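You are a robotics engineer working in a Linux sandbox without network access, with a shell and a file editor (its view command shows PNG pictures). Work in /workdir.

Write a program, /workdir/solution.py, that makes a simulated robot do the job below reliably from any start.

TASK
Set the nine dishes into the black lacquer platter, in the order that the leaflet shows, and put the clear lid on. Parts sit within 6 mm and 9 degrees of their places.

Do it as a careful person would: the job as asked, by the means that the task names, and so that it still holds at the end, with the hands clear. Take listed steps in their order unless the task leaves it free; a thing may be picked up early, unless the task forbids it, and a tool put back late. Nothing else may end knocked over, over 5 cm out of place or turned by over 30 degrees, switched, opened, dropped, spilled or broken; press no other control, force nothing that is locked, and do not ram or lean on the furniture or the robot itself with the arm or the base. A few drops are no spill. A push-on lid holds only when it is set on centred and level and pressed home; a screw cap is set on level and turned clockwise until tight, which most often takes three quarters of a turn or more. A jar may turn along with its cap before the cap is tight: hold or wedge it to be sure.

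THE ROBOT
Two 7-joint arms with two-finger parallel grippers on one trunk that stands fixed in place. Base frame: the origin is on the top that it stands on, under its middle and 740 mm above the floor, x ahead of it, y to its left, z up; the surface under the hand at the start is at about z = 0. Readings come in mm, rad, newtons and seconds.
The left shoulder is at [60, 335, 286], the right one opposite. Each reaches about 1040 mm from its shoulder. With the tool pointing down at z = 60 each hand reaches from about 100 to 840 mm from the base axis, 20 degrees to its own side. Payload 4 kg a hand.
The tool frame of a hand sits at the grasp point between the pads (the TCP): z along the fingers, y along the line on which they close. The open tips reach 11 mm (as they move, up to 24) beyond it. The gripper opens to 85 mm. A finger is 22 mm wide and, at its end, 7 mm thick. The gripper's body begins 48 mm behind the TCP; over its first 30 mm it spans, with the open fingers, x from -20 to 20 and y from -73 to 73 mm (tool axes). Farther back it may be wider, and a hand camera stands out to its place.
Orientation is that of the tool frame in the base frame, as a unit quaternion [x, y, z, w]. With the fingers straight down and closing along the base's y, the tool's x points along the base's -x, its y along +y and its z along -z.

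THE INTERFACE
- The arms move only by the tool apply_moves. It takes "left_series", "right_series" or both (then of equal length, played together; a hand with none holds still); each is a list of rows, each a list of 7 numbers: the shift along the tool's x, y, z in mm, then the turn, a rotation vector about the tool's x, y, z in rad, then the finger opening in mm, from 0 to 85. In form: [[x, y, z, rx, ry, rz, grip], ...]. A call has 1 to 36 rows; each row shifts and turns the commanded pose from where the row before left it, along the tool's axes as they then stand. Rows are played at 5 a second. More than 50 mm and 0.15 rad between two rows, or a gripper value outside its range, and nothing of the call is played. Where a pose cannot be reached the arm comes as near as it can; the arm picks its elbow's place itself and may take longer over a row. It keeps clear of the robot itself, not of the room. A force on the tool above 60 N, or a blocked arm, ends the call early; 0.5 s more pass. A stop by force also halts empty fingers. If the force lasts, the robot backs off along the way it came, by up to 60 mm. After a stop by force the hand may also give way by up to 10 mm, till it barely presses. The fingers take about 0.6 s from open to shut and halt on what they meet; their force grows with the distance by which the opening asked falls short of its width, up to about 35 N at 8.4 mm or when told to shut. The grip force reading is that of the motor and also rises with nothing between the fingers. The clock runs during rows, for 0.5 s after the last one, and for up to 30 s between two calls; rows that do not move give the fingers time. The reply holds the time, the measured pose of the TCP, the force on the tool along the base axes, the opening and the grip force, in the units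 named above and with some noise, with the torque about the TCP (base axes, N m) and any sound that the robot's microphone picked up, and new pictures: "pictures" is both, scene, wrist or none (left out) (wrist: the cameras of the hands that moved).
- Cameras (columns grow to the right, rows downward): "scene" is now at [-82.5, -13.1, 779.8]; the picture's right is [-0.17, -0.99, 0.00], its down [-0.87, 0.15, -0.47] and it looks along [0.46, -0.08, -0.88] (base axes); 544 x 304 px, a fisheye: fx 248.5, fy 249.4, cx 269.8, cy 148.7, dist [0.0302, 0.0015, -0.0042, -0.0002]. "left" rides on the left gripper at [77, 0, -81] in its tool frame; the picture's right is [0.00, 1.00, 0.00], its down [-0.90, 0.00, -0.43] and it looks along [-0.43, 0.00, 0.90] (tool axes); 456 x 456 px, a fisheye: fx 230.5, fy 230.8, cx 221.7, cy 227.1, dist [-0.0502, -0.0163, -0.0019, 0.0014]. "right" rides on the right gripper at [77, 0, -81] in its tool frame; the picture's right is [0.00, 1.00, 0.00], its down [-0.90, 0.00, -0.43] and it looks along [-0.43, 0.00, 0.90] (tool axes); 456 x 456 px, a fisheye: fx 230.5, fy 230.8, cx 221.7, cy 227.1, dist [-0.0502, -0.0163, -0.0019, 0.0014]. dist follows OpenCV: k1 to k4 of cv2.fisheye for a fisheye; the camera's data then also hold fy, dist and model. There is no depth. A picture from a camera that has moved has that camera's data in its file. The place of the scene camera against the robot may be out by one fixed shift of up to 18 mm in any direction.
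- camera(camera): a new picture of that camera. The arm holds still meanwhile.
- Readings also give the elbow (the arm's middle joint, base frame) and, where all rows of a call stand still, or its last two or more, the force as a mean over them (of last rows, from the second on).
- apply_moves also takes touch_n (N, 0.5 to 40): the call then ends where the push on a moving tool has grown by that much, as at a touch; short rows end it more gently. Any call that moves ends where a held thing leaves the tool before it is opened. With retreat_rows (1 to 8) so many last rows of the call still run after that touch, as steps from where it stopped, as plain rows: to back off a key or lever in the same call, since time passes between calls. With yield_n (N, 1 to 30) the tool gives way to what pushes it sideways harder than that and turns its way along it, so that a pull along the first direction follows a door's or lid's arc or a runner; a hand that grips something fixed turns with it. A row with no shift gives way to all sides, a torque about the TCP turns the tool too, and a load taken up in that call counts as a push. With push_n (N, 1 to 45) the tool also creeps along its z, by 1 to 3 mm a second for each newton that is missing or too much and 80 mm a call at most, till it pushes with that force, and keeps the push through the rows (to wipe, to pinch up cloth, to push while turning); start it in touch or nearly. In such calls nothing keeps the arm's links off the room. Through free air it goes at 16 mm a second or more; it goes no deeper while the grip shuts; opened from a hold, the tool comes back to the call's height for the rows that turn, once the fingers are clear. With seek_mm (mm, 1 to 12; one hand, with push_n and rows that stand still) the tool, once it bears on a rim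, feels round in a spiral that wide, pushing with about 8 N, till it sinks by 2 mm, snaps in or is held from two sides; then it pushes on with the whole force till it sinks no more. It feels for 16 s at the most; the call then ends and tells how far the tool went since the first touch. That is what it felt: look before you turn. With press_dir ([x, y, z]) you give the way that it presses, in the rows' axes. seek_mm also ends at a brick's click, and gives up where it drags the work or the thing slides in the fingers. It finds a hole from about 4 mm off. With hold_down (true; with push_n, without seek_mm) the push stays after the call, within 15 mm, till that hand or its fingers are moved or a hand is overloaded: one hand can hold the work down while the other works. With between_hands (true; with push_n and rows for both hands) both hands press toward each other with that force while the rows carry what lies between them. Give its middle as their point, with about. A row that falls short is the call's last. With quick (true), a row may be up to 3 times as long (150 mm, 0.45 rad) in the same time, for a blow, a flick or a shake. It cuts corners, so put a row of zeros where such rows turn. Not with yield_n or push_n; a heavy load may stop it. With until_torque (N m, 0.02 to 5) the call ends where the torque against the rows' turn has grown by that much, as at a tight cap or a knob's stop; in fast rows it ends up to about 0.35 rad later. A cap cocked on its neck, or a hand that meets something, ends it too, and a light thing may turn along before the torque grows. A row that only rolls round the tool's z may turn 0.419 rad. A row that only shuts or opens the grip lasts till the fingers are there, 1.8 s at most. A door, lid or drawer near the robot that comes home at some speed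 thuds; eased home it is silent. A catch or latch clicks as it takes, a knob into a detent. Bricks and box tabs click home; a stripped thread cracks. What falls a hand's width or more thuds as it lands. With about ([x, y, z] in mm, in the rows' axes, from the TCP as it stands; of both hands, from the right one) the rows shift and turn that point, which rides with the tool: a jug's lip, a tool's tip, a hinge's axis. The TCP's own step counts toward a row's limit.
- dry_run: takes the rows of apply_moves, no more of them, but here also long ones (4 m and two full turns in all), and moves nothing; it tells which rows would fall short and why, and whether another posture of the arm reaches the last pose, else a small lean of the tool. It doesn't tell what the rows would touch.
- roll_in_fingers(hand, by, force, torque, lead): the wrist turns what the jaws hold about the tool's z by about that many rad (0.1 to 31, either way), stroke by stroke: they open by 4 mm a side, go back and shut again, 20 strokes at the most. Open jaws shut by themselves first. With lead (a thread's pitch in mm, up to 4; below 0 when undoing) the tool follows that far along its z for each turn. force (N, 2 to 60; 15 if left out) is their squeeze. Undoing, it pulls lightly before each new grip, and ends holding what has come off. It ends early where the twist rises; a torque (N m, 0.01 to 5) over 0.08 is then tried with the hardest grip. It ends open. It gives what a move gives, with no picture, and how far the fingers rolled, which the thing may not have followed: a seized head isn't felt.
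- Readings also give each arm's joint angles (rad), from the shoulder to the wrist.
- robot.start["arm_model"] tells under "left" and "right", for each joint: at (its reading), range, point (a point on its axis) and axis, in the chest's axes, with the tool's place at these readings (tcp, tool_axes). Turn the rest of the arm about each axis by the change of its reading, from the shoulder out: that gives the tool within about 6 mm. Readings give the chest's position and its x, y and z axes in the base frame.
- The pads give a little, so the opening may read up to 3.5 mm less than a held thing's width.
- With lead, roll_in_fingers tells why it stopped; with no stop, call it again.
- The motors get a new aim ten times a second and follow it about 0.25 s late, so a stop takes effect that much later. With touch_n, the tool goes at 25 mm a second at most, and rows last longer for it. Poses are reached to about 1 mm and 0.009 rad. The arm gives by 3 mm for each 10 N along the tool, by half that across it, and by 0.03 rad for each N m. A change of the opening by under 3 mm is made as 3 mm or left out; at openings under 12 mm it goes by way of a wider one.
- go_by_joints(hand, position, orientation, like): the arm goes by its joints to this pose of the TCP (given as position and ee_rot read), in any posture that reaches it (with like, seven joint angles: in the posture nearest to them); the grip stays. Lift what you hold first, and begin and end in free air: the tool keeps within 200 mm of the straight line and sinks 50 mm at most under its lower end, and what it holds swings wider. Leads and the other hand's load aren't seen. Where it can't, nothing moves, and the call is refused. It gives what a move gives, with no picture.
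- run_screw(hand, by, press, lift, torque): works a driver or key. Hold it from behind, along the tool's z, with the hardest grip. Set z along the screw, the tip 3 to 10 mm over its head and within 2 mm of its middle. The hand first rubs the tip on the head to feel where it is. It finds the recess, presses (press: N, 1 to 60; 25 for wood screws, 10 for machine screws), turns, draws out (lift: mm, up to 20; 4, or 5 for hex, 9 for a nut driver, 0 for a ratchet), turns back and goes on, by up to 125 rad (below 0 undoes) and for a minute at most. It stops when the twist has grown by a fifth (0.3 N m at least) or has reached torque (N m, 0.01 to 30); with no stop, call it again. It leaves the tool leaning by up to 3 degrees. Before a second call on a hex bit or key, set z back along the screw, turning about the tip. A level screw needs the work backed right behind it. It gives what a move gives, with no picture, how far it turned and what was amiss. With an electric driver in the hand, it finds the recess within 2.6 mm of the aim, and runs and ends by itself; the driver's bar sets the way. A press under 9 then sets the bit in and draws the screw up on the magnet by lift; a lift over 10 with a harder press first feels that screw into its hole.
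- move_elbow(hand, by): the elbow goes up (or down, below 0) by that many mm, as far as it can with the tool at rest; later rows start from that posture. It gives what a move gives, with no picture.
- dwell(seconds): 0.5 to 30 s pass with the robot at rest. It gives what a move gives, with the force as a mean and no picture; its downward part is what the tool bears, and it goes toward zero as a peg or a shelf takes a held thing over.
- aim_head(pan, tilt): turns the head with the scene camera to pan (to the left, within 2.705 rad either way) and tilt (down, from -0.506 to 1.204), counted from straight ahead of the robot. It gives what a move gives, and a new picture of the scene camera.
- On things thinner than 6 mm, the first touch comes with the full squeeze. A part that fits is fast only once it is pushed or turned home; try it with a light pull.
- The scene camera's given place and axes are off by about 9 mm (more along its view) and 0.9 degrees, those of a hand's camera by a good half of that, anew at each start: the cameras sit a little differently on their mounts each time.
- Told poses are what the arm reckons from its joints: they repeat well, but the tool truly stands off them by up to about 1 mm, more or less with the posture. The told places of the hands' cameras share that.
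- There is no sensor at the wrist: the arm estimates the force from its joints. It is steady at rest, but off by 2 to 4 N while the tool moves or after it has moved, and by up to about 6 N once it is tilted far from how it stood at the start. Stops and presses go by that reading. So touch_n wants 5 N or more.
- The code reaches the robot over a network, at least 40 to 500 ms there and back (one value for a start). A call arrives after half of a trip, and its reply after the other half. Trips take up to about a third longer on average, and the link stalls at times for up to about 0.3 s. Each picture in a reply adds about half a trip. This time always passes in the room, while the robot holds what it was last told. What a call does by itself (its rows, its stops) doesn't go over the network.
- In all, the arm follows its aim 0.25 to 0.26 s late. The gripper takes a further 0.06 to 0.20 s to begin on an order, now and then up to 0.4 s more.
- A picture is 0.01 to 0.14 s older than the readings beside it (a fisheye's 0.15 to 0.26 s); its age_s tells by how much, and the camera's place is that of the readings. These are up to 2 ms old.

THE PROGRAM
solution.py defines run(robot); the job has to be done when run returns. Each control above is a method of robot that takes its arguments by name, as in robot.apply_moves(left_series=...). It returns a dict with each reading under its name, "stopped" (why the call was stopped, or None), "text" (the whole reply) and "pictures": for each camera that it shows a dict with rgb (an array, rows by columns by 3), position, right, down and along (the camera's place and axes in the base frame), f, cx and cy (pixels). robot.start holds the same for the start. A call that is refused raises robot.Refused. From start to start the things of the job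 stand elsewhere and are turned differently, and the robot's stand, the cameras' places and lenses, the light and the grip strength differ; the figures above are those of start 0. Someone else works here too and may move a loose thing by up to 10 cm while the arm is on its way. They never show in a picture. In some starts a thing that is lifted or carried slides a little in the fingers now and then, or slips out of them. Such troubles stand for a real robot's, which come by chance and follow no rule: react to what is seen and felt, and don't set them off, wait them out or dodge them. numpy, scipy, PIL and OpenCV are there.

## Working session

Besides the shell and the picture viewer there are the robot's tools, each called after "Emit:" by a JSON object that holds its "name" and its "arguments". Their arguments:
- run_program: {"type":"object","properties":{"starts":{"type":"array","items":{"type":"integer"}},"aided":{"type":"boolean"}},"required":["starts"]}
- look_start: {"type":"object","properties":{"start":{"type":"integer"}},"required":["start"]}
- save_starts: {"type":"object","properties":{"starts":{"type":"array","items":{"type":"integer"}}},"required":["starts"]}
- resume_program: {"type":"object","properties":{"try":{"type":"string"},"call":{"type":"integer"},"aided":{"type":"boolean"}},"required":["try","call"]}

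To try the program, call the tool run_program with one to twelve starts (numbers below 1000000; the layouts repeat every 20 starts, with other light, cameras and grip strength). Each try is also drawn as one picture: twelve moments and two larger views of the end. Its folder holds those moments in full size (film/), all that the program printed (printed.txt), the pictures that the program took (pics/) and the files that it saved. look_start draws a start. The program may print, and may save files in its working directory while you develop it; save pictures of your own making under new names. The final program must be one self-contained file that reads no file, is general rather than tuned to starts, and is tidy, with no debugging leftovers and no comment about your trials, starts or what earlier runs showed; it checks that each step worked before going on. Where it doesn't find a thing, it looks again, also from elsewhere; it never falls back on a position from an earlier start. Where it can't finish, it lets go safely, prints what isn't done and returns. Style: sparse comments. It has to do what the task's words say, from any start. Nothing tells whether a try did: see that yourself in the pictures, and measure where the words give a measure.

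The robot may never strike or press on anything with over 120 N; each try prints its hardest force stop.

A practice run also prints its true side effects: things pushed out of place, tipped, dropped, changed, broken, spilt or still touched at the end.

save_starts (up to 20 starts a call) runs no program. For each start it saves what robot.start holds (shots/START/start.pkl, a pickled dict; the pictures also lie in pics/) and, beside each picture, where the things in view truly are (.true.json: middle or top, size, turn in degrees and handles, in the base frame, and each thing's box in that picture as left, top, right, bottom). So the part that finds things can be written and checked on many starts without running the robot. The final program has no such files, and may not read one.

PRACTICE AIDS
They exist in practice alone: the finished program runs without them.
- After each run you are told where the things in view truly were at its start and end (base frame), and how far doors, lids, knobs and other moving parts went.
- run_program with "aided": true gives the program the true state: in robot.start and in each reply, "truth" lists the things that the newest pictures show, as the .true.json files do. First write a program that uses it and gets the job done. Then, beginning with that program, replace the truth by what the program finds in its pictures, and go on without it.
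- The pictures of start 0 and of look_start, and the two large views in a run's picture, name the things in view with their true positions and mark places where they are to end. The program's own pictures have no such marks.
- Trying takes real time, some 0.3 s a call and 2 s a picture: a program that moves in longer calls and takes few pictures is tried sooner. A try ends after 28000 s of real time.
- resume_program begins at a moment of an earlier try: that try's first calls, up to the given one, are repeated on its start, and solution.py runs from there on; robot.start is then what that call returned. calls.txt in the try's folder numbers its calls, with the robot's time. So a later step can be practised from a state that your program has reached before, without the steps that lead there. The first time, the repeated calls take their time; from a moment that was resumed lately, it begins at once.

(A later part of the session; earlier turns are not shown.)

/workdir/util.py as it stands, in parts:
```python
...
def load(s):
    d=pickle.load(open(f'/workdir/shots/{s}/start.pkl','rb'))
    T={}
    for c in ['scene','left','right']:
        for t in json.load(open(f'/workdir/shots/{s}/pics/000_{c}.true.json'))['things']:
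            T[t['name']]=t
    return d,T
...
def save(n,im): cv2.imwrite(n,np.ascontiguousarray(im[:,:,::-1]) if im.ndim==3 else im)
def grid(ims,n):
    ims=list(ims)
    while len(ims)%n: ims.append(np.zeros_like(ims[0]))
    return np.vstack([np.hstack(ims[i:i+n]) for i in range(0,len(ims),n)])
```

```bash
cd /workdir; ls runs; for r in runs/*_start4 runs/*_start17; do cut -c1-260 $r/printed.txt; done
```

```text
002_start1
003_start0
004_start0
005_start0
005_start17
005_start4
005_start5
park left True [265. 590. 300.] [330.    0.9 300.    0.    0.    0. ] [-1.538, 0.124, -0.703, 1.789, 0.086, 1.26, -0.087] 12.0  ["left joints allow a turn about the tool's z of: [4.363, -2.967]"] 
park right True [ 265. -590.  300.] [330.   -0.9 300.    0.    0.    0. ] [-0.628, 0.073, 0.305, 1.81, -0.023, 1.265, 0.042] 24.5  ["right joints allow a turn about the tool's z of: [3.142, -2.967]"] 
survey left True [186. 712. 280.] [400.     1.25 280.     2.4    0.     0.  ] [-1.41, 0.26, -0.195, 1.655, 0.051, 1.229, -2.443] 30.4  ["left joints allow a turn about the tool's z of: [6.283, -0.698]"] 
survey left True [442. 450. 280.] [4.0e+02 3.0e-01 2.8e+02 2.4e+00 0.0e+00 0.0e+00] [-0.77, 0.309, -0.616, 1.644, 0.187, 1.248, -2.581] 35.3  ["left joints allow a turn about the tool's z of: [6.283, -0.524]"] 
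survey left True [363. 102. 280.] [380.    -0.65 280.    -2.4    0.     0.  ] [-0.209, 0.916, -1.822, 1.7, 0.887, 1.693, 1.433] 54.5  ["left joints allow a turn about the tool's z of: [1.745, -5.411]"] 
platter left True [307.  68. 190.] [361.39  -0.82 190.    -1.71   0.     0.  ] [-0.086, 0.862, -1.583, 1.934, 0.892, 1.347, 0.766] 57.4  ["left joints allow a turn about the tool's z of: [2.618, -4.712]"] 
platter left True [249.  28. 100.] [358.38  -1.01 100.    -1.52   0.     0.  ] [0.192, 0.939, -1.361, 2.072, 1.061, 1.124, 0.456] 59.9  ["left joints allow a turn about the tool's z of: [2.793, -5.585]"] 
platter left True [244.  85.  90.] [308.    -0.93  90.     0.     0.     0.  ] [0.206, 0.614, -1.002, 2.243, 0.831, 0.723, -0.871] 64.3  ["left joints allow a turn about the tool's z of: [4.538, -4.189]"] 
platter left True [298.  64. 100.] [358.38  -0.85 100.     1.52   0.     0.  ] [0.405, 0.511, -0.579, 2.086, 0.442, 0.663, -1.95] 68.6  ["left joints allow a turn about the tool's z of: [5.934, -2.793]"] 
platter left True [227.   8. 190.] [364.72  -1.1  190.     1.77   0.     0.  ] [0.541, 0.363, -0.714, 1.93, 0.29, 0.953, -2.063] 71.3  ["left joints allow a turn about the tool's z of: [6.109, -1.222]"] 
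carrot dish left True [294. 186. 132.] [275.87  -0.56 132.     1.39   0.     0.  ] [0.042, 0.279, -0.611, 2.279, 0.267, 0.654, -1.674] 74.8  ["left joints allow a turn about the tool's z of: [6.109, -1.571]"] 
carrot dish left True [331. 226.  92.] [290.99  -0.37  92.    -0.3    0.     0.  ] [-0.302, 0.522, -0.885, 2.292, 0.712, 0.628, -0.45] 79.5  ["left joints allow a turn about the tool's z of: [4.189, -4.712]"] 
egg white dish left True [213. 374. 112.] [ 2.6788e+02 -1.2000e-01  1.1200e+02  2.6800e+00 -0.0000e+00 -4.5000e-01] [-0.028, 0.358, -0.159, 2.388, 0.321, 0.841, -2.969] 86.4  ["left joints allow a turn about the tool's z of: [6.283, -2.269]"] 
egg white dish left True [213. 374. 112.] [267.88   0.65 112.    -2.68   0.    -0.45] [-1.515, 1.3, -1.759, 2.358, 0.822, 1.346, 1.23] 98.1  ["left joints allow a turn about the tool's z of: [2.443, -6.283]"] 
beef dish left True [425. 190. 132.] [ 3.9211e+02 -3.7000e-01  1.3200e+02  1.3300e+00  0.0000e+00  0.0000e+00] [-0.166, 0.559, -0.752, 1.927, 0.499, 0.859, -1.81] 107.2  ["left joints allow a turn about the tool's z of: [5.585, -2.967]"] 
beef dish left True [457. 235.  92.] [ 4.0868e+02 -2.4000e-01  9.2000e+01 -3.0000e-01  0.0000e+00  0.0000e+00] [-0.44, 0.834, -1.08, 1.918, 0.909, 0.981, -0.539] 111.8  ["left joints allow a turn about the tool's z of: [3.84, -4.363]"] 
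egg yolk dish left True [221. 241. 112.] [255.16  -0.79 112.     2.57   0.    -0.3 ] [0.328, 0.335, -0.559, 2.395, 0.452, 0.789, -3.042] 118.6  ["left joints allow a turn about the tool's z of: [6.283, -2.443]"] 
egg yolk dish left True [221. 241. 112.] [ 2.5516e+02 -2.4000e-01  1.1200e+02 -2.5700e+00 -0.0000e+00 -3.0000e-01] [-0.658, 1.211, -1.78, 2.381, 0.902, 1.309, 1.126] 129.5  ["left joints allow a turn about the tool's z of: [2.443, -6.283]"] 
mushroom dish left True [456. 390. 132.] [3.9999e+02 1.5000e-01 1.3200e+02 1.3300e+00 0.0000e+00 0.0000e+00] [-0.66, 0.559, -0.719, 1.904, 0.476, 0.857, -1.78] 138.5  ["left joints allow a turn about the tool's z of: [5.585, -2.793]"] 
mushroom dish left True [461. 445.  92.] [ 4.1662e+02  2.7000e-01  9.2000e+01 -3.0000e-01  0.0000e+00  0.0000e+00] [-0.929, 0.827, -1.038, 1.885, 0.873, 0.972, -0.496] 143.0  ["left joints allow a turn about the tool's z of: [3.84, -4.363]"] 
red cabbage dish left True [337. 309. 132.] [ 2.7837e+02 -8.0000e-02  1.3200e+02  1.3900e+00  0.0000e+00  0.0000e+00] [-0.611, 0.34, -0.843, 2.274, 0.419, 0.675, -1.843] 147.7  ["left joints allow a turn about the tool's z of: [6.109, -3.316]"] 
red cabbage dish left True [352. 362.  92.] [ 2.9354e+02  1.0000e-01  9.2000e+01 -3.0000e-01  0.0000e+00  0.0000e+00] [-0.909, 0.67, -1.131, 2.276, 0.916, 0.782, -0.674] 152.5  ["left joints allow a turn about the tool's z of: [4.363, -4.712]"] 
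park left True [265. 590. 300.] [330.    0.9 300.    0.    0.    0. ] [-2.014, 0.424, -1.524, 1.782, 0.433, 1.356, -0.503] 157.8  ["left joints allow a turn about the tool's z of: [4.363, -2.967]"] 
survey right True [ 186. -712.  280.] [400.    -1.25 280.    -2.4    0.     0.  ] [-0.667, 0.297, 0.778, 1.672, -0.218, 1.262, -2.155] 163.7  ["right joints allow a turn about the tool's z of: [1.745, -5.585]"] 
survey right True [ 442. -450.  280.] [ 4.0e+02 -3.0e-01  2.8e+02 -2.4e+00  0.0e+00  0.0e+00] [-0.026, 0.253, 0.354, 1.669, -0.087, 1.239, -2.297] 168.6  ["right joints allow a turn about the tool's z of: [0.873, -6.283]"] 
survey right True [ 363. -102.  280.] [380.     0.65 280.     2.4    0.     0.  ] [0.017, 0.295, -0.813, 1.705, 0.229, 1.239, 2.164] 179.2  ["right joints allow a turn about the tool's z of: [5.411, -1.745]"] 
platter right True [240.  66. 190.] [436.51   1.15 190.    -1.69   0.     0.  ] [1.1, 0.422, -0.056, 1.726, 0.026, 0.995, -1.714] 188.5  ["right joints allow a turn about the tool's z of: [2.094, -5.76]"] 
platter right True [300.  29. 100.] [433.67   0.99 100.    -1.53   0.     0.  ] [0.955, 0.559, -0.033, 1.852, 0.026, 0.731, -1.552] 190.8  ["right joints allow a turn about the tool's z of: [2.618, -5.585]"] 
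platter right True [249.   2.  90.] [383.5    1.05  90.     0.     0.     0.  ] [0.747, 0.541, -0.417, 2.019, 0.356, 0.649, -0.34] 195.1  ["right joints allow a turn about the tool's z of: [4.014, -4.189]"] 
platter right True [247.  59. 100.] [433.67   1.12 100.     1.53   0.     0.  ] [0.578, 0.728, -0.84, 1.838, 0.689, 0.892, 0.913] 199.6  ["right joints allow a turn about the tool's z of: [5.411, -2.618]"] 
platter right True [327.  17. 190.] [439.37   0.92 190.     1.74   0.     0.  ] [0.304, 0.62, -0.96, 1.695, 0.555, 1.124, 1.227] 202.2  ["right joints allow a turn about the tool's z of: [5.934, -2.443]"] 
cucumber dish right True [ 195. -390.  117.] [257.04  -0.81 117.     2.7   -0.    -0.45] [-1.635, 0.63, -1.147, 2.386, 0.346, 0.853, 2.087] 209.7  ["right joints allow a turn about the tool's z of: [6.283, -2.443]"] 
cucumber dish right True [ 195. -390.  117.] [257.04  -0.   117.    -2.7    0.    -0.45] [0.969, 0.984, 1.698, 2.445, -0.604, 1.121, -1.477] 221.2  ["right joints allow a turn about the tool's z of: [1.745, -6.283]"] 
pickled radish dish right True [ 277. -225.  132.] [242.46   0.46 132.     1.41   0.     0.  ] [0.749, 0.157, 0.34, 2.395, -0.089, 0.604, 1.536] 230.7  ["right joints allow a turn about the tool's z of: [6.283, -1.571]"] 
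pickled radish dish right True [ 261. -172.   92.] [256.91   0.67  92.    -0.3    0.     0.  ] [1.134, 0.332, 0.592, 2.426, -0.412, 0.473, 0.176] 235.4  ["right joints allow a turn about the tool's z of: [4.538, -5.061]"] 
pancake dish right True [ 239. -248.  126.] [ 2.6751e+02  1.8000e-01  1.2600e+02  2.5600e+00  0.0000e+00 -3.0000e-01] [0.511, 0.267, 0.408, 2.363, -0.335, 0.829, 2.904] 242.1  ["right joints allow a turn about the tool's z of: [6.283, -0.175]"] 
pancake dish right True [ 239. -248.  126.] [267.51   0.7  126.    -2.56   0.    -0.3 ] [1.7, 0.972, 1.784, 2.381, -0.702, 1.187, -1.302] 253.0  ["right joints allow a turn about the tool's z of: [2.443, -5.76]"] 
platter lid right True [ 386. -383.  172.] [ 3.2983e+02 -1.5000e-01  1.7200e+02  5.8000e-01  0.0000e+00  0.0000e+00] [0.602, 0.325, 0.97, 2.101, -0.349, 0.881, 0.993] 260.2  ["right joints allow a turn about the tool's z of: [5.061, -2.443]"] 
platter lid right True [ 436. -360.  132.] [ 3.7704e+02 -7.0000e-02  1.3200e+02 -3.0000e-01  0.0000e+00  0.0000e+00] [0.672, 0.585, 1.084, 2.028, -0.656, 0.92, 0.394] 263.5  ["right joints allow a turn about the tool's z of: [4.014, -4.538]"] 
platter lid right True [ 436. -310.  192.] [ 3.7682e+02  6.0000e-02  1.9200e+02 -1.6300e+00  0.0000e+00  0.0000e+00] [0.99, 0.709, 1.517, 1.934, -0.75, 1.265, -0.787] 267.7  ["right joints allow a turn about the tool's z of: [2.618, -4.538]"] 
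park right True [ 265. -590.  300.] [330.   -0.9 300.    0.    0.    0. ] [0.323, 0.188, 1.449, 1.838, -0.195, 1.283, 0.283] 272.8  ["right joints allow a turn about the tool's z of: [4.363, -2.967]"] 
park left True [265. 590. 300.] [330.    0.9 300.    0.    0.    0. ] [-0.635, 0.072, 0.293, 1.812, -0.019, 1.262, 0.033] 6.2  ["left joints allow a turn about the tool's z of: [2.967, -3.142]"] 
park right True [ 265. -590.  300.] [330.   -0.9 300.    0.    0.    0. ] [0.031, 0.093, 1.031, 1.822, -0.077, 1.276, 0.122] 14.1  ["right joints allow a turn about the tool's z of: [4.363, -2.967]"] 
survey left True [186. 712. 280.] [400.     1.25 280.     2.4    0.     0.  ] [-0.707, 0.29, 0.721, 1.669, -0.195, 1.26, -2.185] 20.1  ["left joints allow a turn about the tool's z of: [5.585, -1.745]"] 
survey left True [442. 450. 280.] [4.0e+02 3.0e-01 2.8e+02 2.4e+00 0.0e+00 0.0e+00] [-0.045, 0.251, 0.335, 1.669, -0.086, 1.239, -2.3] 25.1  ["left joints allow a turn about the tool's z of: [6.283, -0.873]"] 
survey left True [363. 102. 280.] [380.    -0.65 280.    -2.4    0.     0.  ] [-0.003, 0.3, -0.834, 1.7, 0.229, 1.246, 2.164] 35.9  ["left joints allow a turn about the tool's z of: [1.745, -5.411]"] 
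platter left True [300. 298. 190.] [ 2.4263e+02 -1.4000e-01  1.9000e+02 -1.7700e+00  0.0000e+00  0.0000e+00] [-0.387, 0.031, -0.52, 2.264, 0.017, 0.85, 1.768] 39.5  ["left joints allow a turn about the tool's z of: [1.222, -4.712]"] 
platter left True [277. 232. 100.] [239.16  -0.43 100.    -1.47   0.     0.  ] [-0.01, 0.297, -0.518, 2.436, 0.323, 0.468, 1.122] 42.4  ["left joints allow a turn about the tool's z of: [3.491, -6.283]"] 
platter left True [279. 262.  90.] [230.    -0.31  90.     0.     0.     0.  ] [0.108, 0.283, -0.218, 2.484, 0.152, 0.387, -0.152] 46.8  ["left joints allow a turn about the tool's z of: [4.887, -4.887]"] 
platter left True [295. 289. 100.] [ 2.3916e+02 -1.8000e-01  1.0000e+02  1.4700e+00  0.0000e+00  0.0000e+00] [0.199, 0.246, 0.04, 2.45, -0.024, 0.443, -1.431] 51.2  ["left joints allow a turn about the tool's z of: [6.283, -3.491]"] 
platter left True [271. 202. 190.] [247.28  -0.55 190.     1.84   0.     0.  ] [0.442, 0.024, -0.099, 2.265, 0.002, 0.85, -1.836] 54.5  ["left joints allow a turn about the tool's z of: [4.887, -1.222]"] 
carrot dish left True [367. 440. 132.] [325.55   0.34 132.     1.36   0.     0.  ] [-0.204, 0.307, 0.183, 2.157, -0.087, 0.682, -1.253] 59.3  ["left joints allow a turn about the tool's z of: [5.934, -3.142]"] 
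carrot dish left True [360. 495.  92.] [ 3.4142e+02  5.0000e-01  9.2000e+01 -3.0000e-01  0.0000e+00  0.0000e+00] [-0.628, 0.438, -0.159, 2.149, 0.129, 0.562, 0.178] 63.9  ["left joints allow a turn about the tool's z of: [4.014, -4.538]"] 
egg white dish left True [ 85. 542. 104.] [280.83   1.7  104.    -2.55   0.    -0.3 ] [-1.957, 0.374, -0.321, 2.325, -0.099, 0.705, 2.573] 70.3  ["left joints allow a turn about the tool's z of: [2.443, -6.283]"] 
beef dish left True [467. 419. 132.] [4.1619e+02 2.1000e-01 1.3200e+02 1.3200e+00 0.0000e+00 0.0000e+00] [0.035, 0.482, 0.349, 1.881, -0.215, 0.817, -1.11] 79.5  ["left joints allow a turn about the tool's z of: [5.411, -2.793]"] 
beef dish left True [469. 474.  92.] [ 4.3295e+02  3.3000e-01  9.2000e+01 -3.0000e-01  0.0000e+00  0.0000e+00] [-0.377, 0.578, -0.054, 1.854, 0.049, 0.716, 0.262] 84.1  ["left joints allow a turn about the tool's z of: [3.84, -4.363]"] 
egg yolk dish left True [258. 459. 112.] [ 3.0392e+02  3.4000e-01  1.1200e+02  2.5300e+00 -0.0000e+00 -3.0000e-01] [0.248, 0.436, 0.798, 2.281, -0.14, 0.768, -2.222] 91.0  ["left joints allow a turn about the tool's z of: [6.283, -2.269]"] 
egg yolk dish left True [258. 459. 112.] [ 3.0392e+02  8.0000e-01  1.1200e+02 -2.5300e+00 -0.0000e+00 -3.0000e-01] [-1.456, 0.522, -0.869, 2.239, 0.248, 0.782, 2.143] 102.2  ["left joints allow a turn about the tool's z of: [2.269, -6.283]"] 
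mushroom dish left True [522. 552. 138.] [5.1206e+02 4.4000e-01 1.3800e+02 1.3000e+00 0.0000e+00 0.0000e+00] [-0.243, 0.653, 0.335, 1.529, -0.237, 1.0, -1.098] 111.2  ["left joints allow a turn about the tool's z of: [5.061, -2.618]"] 
mushroom dish left True [513. 606.  98.] [ 5.2942e+02  5.4000e-01  9.8000e+01 -3.0000e-01  0.0000e+00  0.0000e+00] [-0.593, 0.737, -0.079, 1.491, 0.07, 0.92, 0.248] 115.8  ["left joints allow a turn about the tool's z of: [3.491, -4.189]"] 
red cabbage dish left True [355. 621. 132.] [412.44   0.77 132.     1.32   0.     0.  ] [-0.473, 0.485, 0.431, 1.897, -0.274, 0.813, -1.051] 120.4  ["left joints allow a turn about the tool's z of: [5.411, -2.793]"] 
red cabbage dish left True [327. 668.  92.] [ 4.2917e+02  9.0000e-01  9.2000e+01 -3.0000e-01  0.0000e+00  0.0000e+00] [-0.909, 0.569, -0.007, 1.866, 0.01, 0.707, 0.293] 125.1  ["left joints allow a turn about the tool's z of: [3.84, -4.363]"] 
park left True [265. 590. 300.] [330.    0.9 300.    0.    0.    0. ] [-0.869, 0.073, 0.045, 1.806, -0.003, 1.258, 0.016] 128.3  ["left joints allow a turn about the tool's z of: [2.967, -2.967]"] 
survey right True [ 186. -712.  280.] [400.    -1.25 280.    -2.4    0.     0.  ] [-0.311, 0.66, 1.614, 1.681, -0.661, 1.511, -1.667] 134.1  ["right joints allow a turn about the tool's z of: [1.745, -5.411]"] 
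survey right True [ 442. -450.  280.] [ 4.0e+02 -3.0e-01  2.8e+02 -2.4e+00  0.0e+00  0.0e+00] [0.644, 0.672, 1.634, 1.689, -0.67, 1.515, -1.655] 139.2  ["right joints allow a turn about the tool's z of: [1.745, -5.411]"] 
survey right True [ 363. -102.  280.] [380.     0.65 280.     2.4    0.     0.  ] [0.911, 0.197, 0.323, 1.733, -0.063, 1.218, 2.47] 149.9  ["right joints allow a turn about the tool's z of: [6.283, -0.524]"] 
platter right True [250. 275. 190.] [636.45   1.27 190.    -1.66   0.     0.  ] [1.566, 0.981, 0.888, 0.873, -0.705, 1.534, -1.323] 159.2  ["right joints allow a turn about the tool's z of: [1.745, -4.712]"] 
platter right True [315. 248. 100.] [633.86   1.16 100.    -1.55   0.     0.  ] [1.494, 1.058, 0.866, 1.038, -0.75, 1.332, -1.147] 161.6  ["right joints allow a turn about the tool's z of: [2.094, -4.887]"] 
platter right True [269. 213.  90.] [584.03   1.2   90.     0.     0.     0.  ] [1.48, 0.89, 0.548, 1.297, -0.476, 1.084, 0.323] 166.1  ["right joints allow a turn about the tool's z of: [3.665, -3.665]"] 
platter right True [259. 270. 100.] [633.86   1.25 100.     1.55   0.     0.  ] [1.323, 0.948, 0.176, 1.03, -0.157, 1.175, 1.644] 170.7  ["right joints allow a turn about the tool's z of: [5.061, -1.745]"] 
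platter right True [344. 240. 190.] [638.6    1.11 190.     1.69   0.     0.  ] [1.176, 0.887, 0.188, 0.855, -0.15, 1.408, 1.772] 173.1  ["right joints allow a turn about the tool's z of: [5.236, -1.396]"] 
cucumber dish right True [ 150. -186.  104.] [242.25   0.73 104.     2.59   0.    -0.3 ] [0.759, 0.286, 0.047, 2.457, -0.262, 0.677, 2.836] 178.4  ["right joints allow a turn about the tool's z of: [6.283, -2.443]"] 
pickled radish dish right True [293.  -1. 132.] [405.15   0.96 132.     1.33   0.     0.  ] [1.196, 0.456, 0.33, 1.922, -0.197, 0.796, 1.525] 182.4  ["right joints allow a turn about the tool's z of: [5.585, -2.793]"] 
pickled radish dish right True [257.  41.  92.] [ 4.2183e+02  1.0800e+00  9.2000e+01 -3.0000e-01  0.0000e+00  0.0000e+00] [1.55, 0.627, 0.691, 1.922, -0.557, 0.792, 0.237] 187.0  ["right joints allow a turn about the tool's z of: [2.443, -4.363]"] 
pancake dish right True [164.  26. 138.] [372.66   1.29 138.     1.34   0.     0.  ] [1.468, 0.382, 0.239, 2.014, -0.129, 0.761, 1.477] 191.7  ["right joints allow a turn about the tool's z of: [4.189, -2.967]"] 
pancake dish right True [116.  53.  98.] [ 3.8905e+02  1.4300e+00  9.8000e+01 -3.0000e-01  0.0000e+00  0.0000e+00] [1.862, 0.538, 0.611, 2.026, -0.464, 0.712, 0.166] 196.3  ["right joints allow a turn about the tool's z of: [1.745, -4.538]"] 
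platter lid right True [ 386. -103.  167.] [398.49   0.61 167.     0.57   0.     0.  ] [1.126, 0.433, 0.712, 1.906, -0.349, 0.93, 0.93] 201.0  ["right joints allow a turn about the tool's z of: [4.887, -3.665]"] 
platter lid right True [407. -52. 127.] [ 4.4588e+02  6.8000e-01  1.2700e+02 -3.0000e-01  0.0000e+00  0.0000e+00] [1.223, 0.642, 0.845, 1.808, -0.581, 0.956, 0.251] 204.4  ["right joints allow a turn about the tool's z of: [3.84, -4.363]"] 
platter lid right True [373. -15. 187.] [445.15   0.79 187.    -1.61   0.     0.  ] [1.532, 0.7, 1.237, 1.726, -0.696, 1.241, -0.942] 208.5  ["right joints allow a turn about the tool's z of: [2.443, -5.76]"] 
park right True [ 265. -590.  300.] [330.   -0.9 300.    0.    0.    0. ] [0.311, 0.168, 1.419, 1.833, -0.175, 1.286, 0.251] 216.3  ["right joints allow a turn about the tool's z of: [4.363, -2.967]"] 
```

```bash
cd /workdir; ls -la . src runs runs/005_start0 | head -100; cat src/a_base.py src/c_arm.py dev_collect.py util.py
```

```text
.:
total 84
drwxr-xr-x  8 agent agent 4096 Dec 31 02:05 .
drwxr-xr-x 22 root  root  4096 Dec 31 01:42 ..
-rw-r--r--  1 agent agent 1730 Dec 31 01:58 ba.py
-rw-r--r--  1 agent agent 2221 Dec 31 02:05 dev_collect.py
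-rw-r--r--  1 agent agent 2308 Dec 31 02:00 m1.py
-rw-r--r--  1 agent agent 1734 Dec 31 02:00 m2.py
-rw-r--r--  1 agent agent 2254 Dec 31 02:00 m3.py
-rw-r--r--  1 agent agent 2489 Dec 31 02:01 m4.py
-rw-r--r--  1 agent agent 2501 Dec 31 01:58 meas.py
drwxr-xr-x  2 agent agent 4096 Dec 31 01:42 pics
-rw-r--r--  1 agent agent 1069 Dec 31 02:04 reach.py
drwxr-xr-x  9 agent agent 4096 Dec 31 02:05 runs
drwxr-xr-x 22 agent agent 4096 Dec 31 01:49 shots
-rw-r--r--  1 agent agent 8471 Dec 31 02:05 solution.py
drwxr-xr-x  2 agent agent 4096 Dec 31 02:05 src
drwxr-xr-x  3 agent agent 4096 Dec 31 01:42 start0
-rw-r--r--  1 agent agent 1761 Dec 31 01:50 util.py
drwxr-xr-x  2 agent agent 4096 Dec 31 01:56 v
-rw-r--r--  1 agent agent  296 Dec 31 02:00 v1.npy

runs:
total 36
drwxr-xr-x 9 agent agent 4096 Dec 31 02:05 .
drwxr-xr-x 8 agent agent 4096 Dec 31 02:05 ..
drwxr-xr-x 3 agent agent 4096 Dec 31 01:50 002_start1
drwxr-xr-x 4 agent agent 4096 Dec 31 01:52 003_start0
drwxr-xr-x 4 agent agent 4096 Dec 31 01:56 004_start0
drwxr-xr-x 4 agent agent 4096 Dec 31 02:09 005_start0
drwxr-xr-x 4 agent agent 4096 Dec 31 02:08 005_start17
drwxr-xr-x 4 agent agent 4096 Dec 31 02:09 005_start4
drwxr-xr-x 4 agent agent 4096 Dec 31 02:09 005_start5

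runs/005_start0:
total 25408
drwxr-xr-x 4 agent agent     4096 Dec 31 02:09 .
drwxr-xr-x 9 agent agent     4096 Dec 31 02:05 ..
-rw-r--r-- 1 agent agent     1143 Jan  1  1970 calls.txt
drwxr-xr-x 2 agent agent     4096 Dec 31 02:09 film
-rw-r--r-- 1 agent agent  1502083 Jan  1  1970 film.png
-rw-r--r-- 1 agent agent 24469357 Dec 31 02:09 log.pkl
drwxr-xr-x 2 agent agent     4096 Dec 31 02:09 pics
-rw-r--r-- 1 agent agent     8579 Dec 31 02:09 printed.txt
-rw-r--r-- 1 agent agent     8471 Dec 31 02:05 solution.py

src:
total 20
drwxr-xr-x 2 agent agent 4096 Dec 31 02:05 .
drwxr-xr-x 8 agent agent 4096 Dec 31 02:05 ..
-rw-r--r-- 1 agent agent 1790 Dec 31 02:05 a_base.py
-rw-r--r-- 1 agent agent 4460 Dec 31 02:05 c_arm.py
"""Fills the nine dish platter as its leaflet shows and puts the lid on.

Lengths are in mm, angles in rad, poses are 4 x 4 matrices in the base frame.
"""
import cv2
import numpy as np
from scipy.optimize import linear_sum_assignment
from scipy.spatial.transform import Rotation

PI = np.pi
EIGHTH = PI / 4
UP = np.array([0.0, 0.0, 1.0])


class Trouble(Exception):
    """A step did not work."""


# ---------------------------------------------------------------- poses

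def unit(v):
    return v / (np.linalg.norm(v, axis=-1, keepdims=True) + 1e-12)


def wrap(angle, period=2 * PI):
    return (angle + period / 2) % period - period / 2


def pose(at=(0, 0, 0), turn=(0, 0, 0)):
    out = np.eye(4)
    out[:3, :3] = Rotation.from_rotvec(turn).as_matrix()
    out[:3, 3] = at
    return out


def flat(x, y, z, yaw=0.0):
    return pose((x, y, z), (0, 0, yaw))


def inv(frame):
    return np.linalg.inv(frame)


def apply(frame, points):
    return np.asarray(points, float) @ frame[:3, :3].T + frame[:3, 3]


def shifted(frame, by):
    return pose(by) @ frame


def turn_of(frame):
    return Rotation.from_matrix(frame[:3, :3]).as_rotvec()


def yaw_of(frame):
    return np.arctan2(frame[1, 0] - frame[0, 1], frame[0, 0] + frame[1, 1])


def tilt_of(frame):
    return np.arccos(min(1.0, abs(frame[2, 2])))


def apart(a, b):
    """Distance and angle between two poses."""
    return np.linalg.norm(a[:3, 3] - b[:3, 3]), np.linalg.norm(turn_of(inv(a) @ b))


def heading(angle):
    return np.array([np.cos(angle), np.sin(angle), 0.0])


FLIP = np.diag([1.0, -1.0, -1.0, 1.0])


def tool_down(at, facing, lean=0.0):
    """The tool pointing down, its camera toward `facing`; `lean` tips the wrist away from there."""
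    return flat(*at, facing) @ FLIP @ pose(turn=(0, lean, 0))


# ---------------------------------------------------------------- arms

WRIST = 309.5
NEAR, FAR = 252.0, 722.0
MAX_TWIST = 2.75
ROW_MM, ROW_RAD = 40.0, 0.14


class Arm:
    def __init__(self, robot, side):
        self.robot, self.side = robot, side
        self.sign = 1 if side == "left" else -1
        self.shoulder = np.array([60.0, 332.0 * self.sign, 286.0])
        self.grip = 85.0
        self.aim = None
        self.read(robot.start)

    def read(self, reply):
        self.reply = reply
        self.now = pose(reply[self.side + "_position"],
                        Rotation.from_quat(reply[self.side + "_ee_rot"]).as_rotvec())
        self.width = reply[self.side + "_grip_width"]
        self.joints = reply[self.side + "_joint angles"]
        if self.aim is None or reply["stopped"] or not self.arrived():
            self.aim = self.now
        else:
            slip = inv(self.aim) @ self.now
            self.aim = self.aim @ pose(0.3 * slip[:3, 3], 0.3 * turn_of(slip))

    def arrived(self):
        distance, angle = apart(self.aim, self.now)
        return distance < 3 and angle < 0.025

    def polar(self, tool):
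        """Wrist radius and bearing from the shoulder, tool height, twist from the bearing, lean."""
        wrist = tool[:3, 3] - WRIST * tool[:3, 2] - self.shoulder
        bearing = np.arctan2(wrist[1], wrist[0])
        upright = tool @ FLIP
        facing = yaw_of(upright)
        lean = turn_of(flat(0, 0, 0, -facing) @ upright)
        return np.array([np.hypot(*wrist[:2]), bearing, tool[2, 3], wrap(facing - bearing), *lean[:2]])

    def from_polar(self, polar):
        radius, bearing, height, twist, *lean = polar
        tool = flat(0, 0, height, bearing + twist) @ pose(turn=(*lean, 0)) @ FLIP
        rise = height - WRIST * tool[2, 2] - self.shoulder[2]
        radius = max(radius, np.sqrt(max(0.0, (NEAR - 4) ** 2 - rise ** 2)))
        tool[:2, 3] = (self.shoulder + radius * heading(bearing) + WRIST * tool[:3, 2])[:2]
        return tool

    def slack(self, tool):
        """How far inside the arm's reach a pose lies."""
        wrist = tool[:3, 3] - WRIST * tool[:3, 2] - self.shoulder
        span = np.linalg.norm(wrist)
        return min(span - NEAR, FAR - span, np.hypot(*wrist[:2]) - 190)

    def sweep(self, start, end, twist=None):
        """Poses along an arc about the shoulder that keeps the last joint off its stops."""
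        a, b = self.polar(start), self.polar(end)
        if twist is not None:
            a[3] = twist + wrap(a[3] - twist)
        steps = 2 + int(max(abs(b - a) / (25, 0.06, 25, 0.12, 0.08, 0.08)))
        return [self.from_polar(a + (b - a) * t) for t in np.arange(1, steps) / steps] + [end]

    def rows(self, path, speed=ROW_MM, start=None):
        rows, at = [], self.aim if start is None else start
        for goal in path:
            distance, angle = apart(at, goal)
            count = max(1, int(np.ceil(max(distance / speed, angle / ROW_RAD))))
            shift, turn = (goal - at)[:3, 3] / count, turn_of(inv(at) @ goal) / count
            for _ in range(count):
                step = at[:3, :3].T @ shift
                rows.append([*map(float, step), *map(float, turn), self.grip])
                at = at @ pose(step, turn)
        return rows

    def play(self, rows, **options):
        reply = self.robot.apply_moves(**{self.side + "_series": rows}, **options)
        for row in rows:
            self.aim = self.aim @ pose(row[:3], row[3:6])
        there = self.aim
        self.read(reply)
        return not reply["stopped"] and apart(there, self.now)[0] < 3 and apart(there, self.now)[1] < 0.025

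    def follow(self, path, speed=ROW_MM, rest=0, **options):
        """Moves through poses; tells whether it got there."""
        rows = self.rows(path, speed) + [[0.0] * 6 + [self.grip]] * rest
        for first in range(0, len(rows), 36):
            last = first + 36 >= len(rows)
            kept = {k: v for k, v in options.items() if last or k != "pictures"}
            if not self.play(rows[first:first + 36], **kept):
                return False
        return True

    def route(self, goal, height):
        """Up to at least `height`, round the shoulder, and down to the goal."""
        start = shifted(self.aim, UP * max(0.0, height - self.aim[2, 3]))
        end = shifted(goal, UP * max(0.0, height - goal[2, 3]))
        return [start] + self.sweep(start, end, -self.sign * self.joints[6]) + [goal]

import pickle
LOG=[]
def shot(arm,tag,goal,height):
    ok=arm.follow(arm.route(goal,height),rest=2,pictures='wrist')
    r=arm.reply
    print(tag,arm.side,ok,goal[:3,3].round(),arm.polar(goal).round(2),arm.joints,r['clock'],r['stopped'] or '',[l for l in r['text'].split('\n') if 'allow' in l or ':' not in l],'' if ok else arm.now[:3,3])
    if arm.side in r.get('pictures',{}): LOG.append((tag,arm.side,{k:v for k,v in r.items() if k!='text'}))
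def clamp(arm,t):
    p=arm.polar(t);rise=t[2,3]+WRIST-286
    p[0]=min(max(p[0],230),np.sqrt(700**2-rise**2));return arm.from_polar(p)
def run(robot):
    T={t['name']:t for t in robot.start['truth']}
    A=[Arm(robot,'left'),Arm(robot,'right')]
    park=lambda a:a.from_polar([330,a.sign*.9,300,0,0,0])
    for a in A: shot(a,'park',park(a),320)
    for a in A:
        for b in (1.25,.3,-.65):
            shot(a,'survey',a.from_polar([400 if b>-.5 else 380,a.sign*b,280,a.sign*2.4*(1 if b>-.5 else -1),0,0]),300)
        c=np.array(T['lacquer platter']['centre']);v=c-a.shoulder;b=np.arctan2(v[1],v[0])
        for tw,z,off in ((-1.6,190,40),(-1.6,100,-30),(0,90,50),(1.6,100,-30),(1.6,190,60),):
            shot(a,'platter',clamp(a,tool_down(np.r_[c[:2],z]-off*heading(b+tw),b+tw)),130)
        for n,t in T.items():
            if 'dish' not in n and 'lid' not in n: continue
            c=np.array(t['centre']);v=c-a.shoulder;b=np.arctan2(v[1],v[0]);r=np.hypot(*v[:2])
            if (c[1]-T['lacquer platter']['centre'][1])*a.sign<0: continue
            top=t['foot_top_z'][1]
            if r>255:
                tw=1.2 if 'lid' not in n else 0.5
                shot(a,n,clamp(a,tool_down(np.r_[c[:2],top+90]-55*heading(b+tw),b+tw)),130)
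                shot(a,n,clamp(a,tool_down(np.r_[c[:2],top+50],b-.3)),110)
                if 'lid' in n: shot(a,n,clamp(a,tool_down(np.r_[c[:2],top+110]-50*heading(b-1.5),b-1.5)),130)
            else:
                for tw in (2.3,-2.3) if abs(b)<1 else (-2.3*a.sign,):
                  for lean in (.3,.45,.6,.75):
                    g=tool_down(np.r_[c[:2],top+70],b+tw,lean)
                    if a.slack(g)>10: shot(a,n,g,150);break
        shot(a,'park',park(a),250)
    pickle.dump(LOG,open('log.pkl','wb'))
import numpy as np, cv2, json, pickle
def load(s):
    d=pickle.load(open(f'/workdir/shots/{s}/start.pkl','rb'))
    T={}
    for c in ['scene','left','right']:
        for t in json.load(open(f'/workdir/shots/{s}/pics/000_{c}.true.json'))['things']:
            T[t['name']]=t
    return d,T
def loadpic(path):
    p=json.load(open(path.replace('.png','.json')))
    for k in ('position','right','down','along','dist'): p[k]=np.array(p[k],float)
    p['rgb']=cv2.imread(path)[:,:,::-1].copy()
    return p
def project(p,X):
    X=np.asarray(X,float)-p['position']
    x=X@p['right'];y=X@p['down'];z=X@p['along']
    r=np.hypot(x,y)+1e-9;t=np.arctan2(r,z);k=p['dist'];t2=t*t
    td=t*(1+t2*(k[0]+t2*(k[1]+t2*(k[2]+t2*k[3]))))
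    return np.stack([p['cx']+p['f']*td*x/r,p['cy']+p['fy']*td*y/r],-1)
def rays(p,uv):
    uv=np.asarray(uv,float)
    x=(uv[...,0]-p['cx'])/p['f'];y=(uv[...,1]-p['cy'])/p['fy']
    td=np.hypot(x,y)+1e-12;t=td.copy();k=p['dist']
    for _ in range(8):
        t2=t*t
        t=t-(t*(1+t2*(k[0]+t2*(k[1]+t2*(k[2]+t2*k[3]))))-td)/(1+t2*(3*k[0]+t2*(5*k[1]+t2*(7*k[2]+9*t2*k[3]))))
    s=np.sin(t)/td
    return (s*x)[...,None]*p['right']+(s*y)[...,None]*p['down']+np.cos(t)[...,None]*p['along']
def plane(p,O,U,V,w,h,interp=cv2.INTER_CUBIC):
    u,v=np.meshgrid(np.arange(w)-w/2+.5,np.arange(h)-h/2+.5)
    X=np.array(O,float)+u[...,None]*np.array(U,float)+v[...,None]*np.array(V,float)
    uv=project(p,X).astype(np.float32)
    return cv2.remap(p['rgb'],uv[...,0],uv[...,1],interp)
def save(n,im): cv2.imwrite(n,np.ascontiguousarray(im[:,:,::-1]) if im.ndim==3 else im)
def grid(ims,n):
    ims=list(ims)
    while len(ims)%n: ims.append(np.zeros_like(ims[0]))
    return np.vstack([np.hstack(ims[i:i+n]) for i in range(0,len(ims),n)])
```

```bash
cd /workdir; cat meas.py; ls shots/0 shots/0/pics; cat shots/0/pics/*scene.true.json | head -c 3500
```

```text
from util import *
from scipy.spatial.transform import Rotation as Rot
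from scipy.optimize import least_squares
from scipy.ndimage import map_coordinates, gaussian_filter1d
def corrected(p,c):
    q=dict(p);A=np.array([p['right'],p['down'],p['along']]).T
    q['position']=p['position']+A@c[:3]
    B=A@Rot.from_rotvec(c[3:]).as_matrix()
    q['right'],q['down'],q['along']=B.T
    return q
def octo(a,z):
    t=np.pi/8+np.arange(8)*np.pi/4;r=a/np.cos(np.pi/8)
    return np.c_[r*np.cos(t),r*np.sin(t),np.full(8,z)]
def place(P,x,y,yaw,z=0):
    return Rot.from_euler('z',yaw).apply(P)+[x,y,z]
def draw(p,loops,box,k,cols=None):
    x0,y0,w,h=box
    im=cv2.resize(p['rgb'][y0:y0+h,x0:x0+w],None,fx=k,fy=k,interpolation=cv2.INTER_CUBIC)
    for j,P in enumerate(loops):
        for a,b in zip(P,np.roll(P,-1,0)):
            uv=project(p,a+np.linspace(0,1,9)[:,None]*(b-a))
            for u in (uv-[x0,y0]+.5)*k-.5:
                cv2.circle(im,(int(u[0]*16),int(u[1]*16)),20,[(0,255,0),(0,255,255),(255,255,0),(0,128,255),(255,0,255),(255,255,255)][j%6],-1,cv2.LINE_AA,4)
    return im
def find(p,A,B,rng,n=8):
    """offset in px of strongest edge along segment A-B"""
    t=np.linspace(0,1,n)[:,None]
    uv=project(p,A+t*(B-A));d=uv[-1]-uv[0];d/=np.linalg.norm(d);nr=np.array([d[1],-d[0]])
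    s=np.arange(-rng-1,rng+1.01,.25)
    q=uv[:,None]+s[None,:,None]*nr
    im=cv2.remap(p['rgb'].astype(np.float32),q[...,0].astype(np.float32),q[...,1].astype(np.float32),cv2.INTER_CUBIC).mean(0)
    g=np.linalg.norm(gaussian_filter1d(im,2,axis=0,order=1),axis=1)*4
    i=4+np.argmax(g[4:-4]);den=g[i-1]-2*g[i]+g[i+1]
    o=s[i]+(.25*.5*(g[i-1]-g[i+1])/den if den<0 else 0)
    ok=g[i]>=g[i-1] and g[i]>=g[i+1] and g[i]>5
    return project(p,(A+B)/2)+o*nr,nr,ok
def findf(p,A,B,rng,out,feat,n=8):
    """feat: function rgb->scalar that rises towards `out` (3d offset)"""
    t=np.linspace(0,1,n)[:,None]
    uv=project(p,A+t*(B-A));d=uv[-1]-uv[0];d/=np.linalg.norm(d);nr=np.array([d[1],-d[0]])
    m=(A+B)/2
    if (project(p,m+out)-project(p,m))@nr<0: nr=-nr
    s=np.arange(-rng-1,rng+1.01,.25)
    q=uv[:,None]+s[None,:,None]*nr
    im=cv2.remap(p['rgb'].astype(np.float32),q[...,0].astype(np.float32),q[...,1].astype(np.float32),cv2.INTER_CUBIC).mean(0)
    g=gaussian_filter1d(feat(im),2,axis=0,order=1)*4
    i=4+np.argmax(g[4:-4]);den=g[i-1]-2*g[i]+g[i+1]
    o=s[i]+(.25*.5*(g[i-1]-g[i+1])/den if den<0 else 0)
    ok=g[i]>=g[i-1] and g[i]>=g[i+1] and g[i]>3
    return project(p,m)+o*nr,nr,ok
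shots/0:
pics
start.pkl

shots/0/pics:
000_left.json
000_left.png
000_left.true.json
000_right.json
000_right.png
000_right.true.json
000_scene.json
000_scene.png
000_scene.true.json
{"time_s": 0.0, "things": [{"name": "lacquer platter", "centre": [317.0, -90.0, 12.0], "size": [198.0, 198.0, 24.0], "yaw": 2.0, "tilt": 0, "foot_top_z": [0.0, 24.0], "box": [244, 122, 305, 177]}, {"name": "carrot dish", "centre": [394.0, 279.0, 25.0], "size": [70.0, 56.0, 34.0], "yaw": 161.0, "tilt": 0, "foot_top_z": [8.0, 42.0], "box": [161, 134, 181, 155]}, {"name": "cucumber dish", "centre": [278.0, -472.0, 25.0], "size": [70.0, 56.0, 34.0], "yaw": -174.0, "tilt": 0, "foot_top_z": [8.0, 42.0], "box": [369, 128, 390, 149]}, {"name": "egg white dish", "centre": [56.0, 219.0, 17.0], "size": [70.0, 56.0, 34.0], "yaw": -86.0, "tilt": 0, "foot_top_z": [0.0, 34.0], "box": [176, 224, 201, 247]}, {"name": "beef dish", "centre": [505.0, 243.0, 25.0], "size": [70.0, 56.0, 34.0], "yaw": 60.0, "tilt": 0, "foot_top_z": [8.0, 42.0], "box": [168, 109, 187, 127]}, {"name": "pickled radish dish", "centre": [238.0, -276.0, 25.0], "size": [70.0, 56.0, 34.0], "yaw": -89.0, "tilt": 0, "foot_top_z": [8.0, 42.0], "box": [319, 147, 340, 169]}, {"name": "egg yolk dish", "centre": [146.0, 156.0, 17.0], "size": [70.0, 56.0, 34.0], "yaw": 18.0, "tilt": 0, "foot_top_z": [0.0, 34.0], "box": [194, 198, 217, 221]}, {"name": "mushroom dish", "centre": [324.0, 401.0, 23.0], "size": [70.0, 56.0, 34.0], "yaw": -174.0, "tilt": 14, "foot_top_z": [-1.0, 47.0], "box": [130, 153, 148, 173]}, {"name": "red cabbage dish", "centre": [451.0, 376.0, 25.0], "size": [70.0, 56.0, 34.0], "yaw": 176.0, "tilt": 0, "foot_top_z": [8.0, 42.0], "box": [139, 124, 156, 144]}, {"name": "pancake dish", "centre": [239.0, -369.0, 32.0], "size": [58.0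, 58.0, 48.0], "yaw": -89.0, "tilt": 0, "foot_top_z": [8.0, 56.0], "box": [347, 143, 368, 163]}, {"name": "platter lid", "centre": [462.0, -432.0, 41.0], "size": [197.0, 197.0, 69.0], "yaw": -172.0, "tilt": 4, "foot_top_z": [-2.0, 84.0], "box": [324, 78, 378, 127]}, {"name": "first platter board", "centre": [360.0, 255.0, 4.0], "size": [270.0, 285.0, 8.0], "yaw": -90.0, "tilt": 0, "foot_top_z": [0.0, 8.0], "box": [142, 115, 217, 199]}, {"name": "platter leaflet", "centre": [635.0, -40.0, 133.0], "size": [420.0, 193.0, 265.0], "yaw": -90.0, "tilt": 0, "foot_top_z": [0.0, 265.0], "box": [182, 20, 303, 111]}, {"name": "second platter board", "centre": [347.0, -368.0, 4.0], "size": [270.0, 285.0, 8.0], "yaw": -89.0, "tilt": 0, "foot_top_z": [0.0, 8.0], "box": [302, 95, 388, 172]}]}
```

```bash
cd /workdir; cat > sheet.py <<'E'
import sys,pickle
from util import *
L=pickle.load(open(sys.argv[1],'rb'))
tags=sys.argv[2].split(',')
ims=[]
for i,(tag,side,r) in enumerate(L):
    if any(t in tag for t in tags):
        im=r['pictures'][side]['rgb'].copy()
        cv2.putText(im,f'{i} {tag} {side}',(5,440),0,.6,(255,255,0),2)
        ims.append(im)
save(sys.argv[3],grid(ims[:16],4))
print(len(ims))
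E
python sheet.py runs/005_start4/log.pkl park,survey v/a.png; python sheet.py runs/005_start4/log.pkl dish v/b.png; python - <<'E'
import pickle
L=pickle.load(open('/workdir/runs/005_start4/log.pkl','rb'))
r=L[3][2]
print({k:v for k,v in r.items() if k not in('pictures','truth')})
print({k:v for k,v in r['pictures']['left'].items() if k!='rgb'})
print(r['truth'][0])
E
```

```text
10
18
{'stopped': None, 'clock': 35.3, 'left_position': [441.2, 450.2, 279.2], 'left_ee_rot': [0.22, 0.976, 0.0, -0.001], 'left_contact_force': [-0.4, 2.2, 0.4], 'left_mean force': [-0.67, 2.17, 0.18], 'left_wrist_torque': [-0.37, -0.09, -0.07], 'left_grip_width': 85.1, 'left_grip_force': 0.1, 'left_joint angles': [-0.77, 0.309, -0.616, 1.644, 0.187, 1.248, -2.581], 'left_elbow': [145.1, 421.0, 688.2], 'right_position': [265.0, -590.3, 299.9], 'right_ee_rot': [0.901, -0.434, -0.001, -0.001], 'right_contact_force': [-0.1, 1.4, 0.1], 'right_mean force': [-0.05, 1.38, 0.11], 'right_wrist_torque': [-0.16, 0.11, 0.24], 'right_grip_width': 85.1, 'right_grip_force': 0.0, 'right_joint angles': [-0.628, 0.073, 0.305, 1.81, -0.023, 1.265, 0.042], 'right_elbow': [83.0, -353.8, 704.9], "left joints allow a turn about the tool's z of": [6.283, -0.524], 'chest position': [-0.1, -0.0, 285.8], 'chest axes': [[1.0, 0.0, 0.0], [0.0, 1.0, 0.0], [0.0, 0.0, 1.0]], 'head pan, tilt': [0.023, 1.014]}
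{'position': array([372.6, 483.3, 362.1]), 'right': array([ 0.4285,  0.9035, -0.0018]), 'down': array([ 0.817 , -0.3867,  0.4277]), 'along': array([ 0.3858, -0.1848, -0.904 ]), 'f': 230.5, 'cx': 221.7, 'cy': 227.1, 'fy': 230.8, 'dist': array([-0.0502, -0.0163, -0.0019,  0.0014]), 'model': 'fisheye', 'age_s': 0.194}
{'name': 'lacquer platter', 'centre': [274.0, 45.0, 12.0], 'size': [198.0, 198.0, 24.0], 'yaw': 174.0, 'tilt': 0, 'foot_top_z': [0.0, 24.0]}
```

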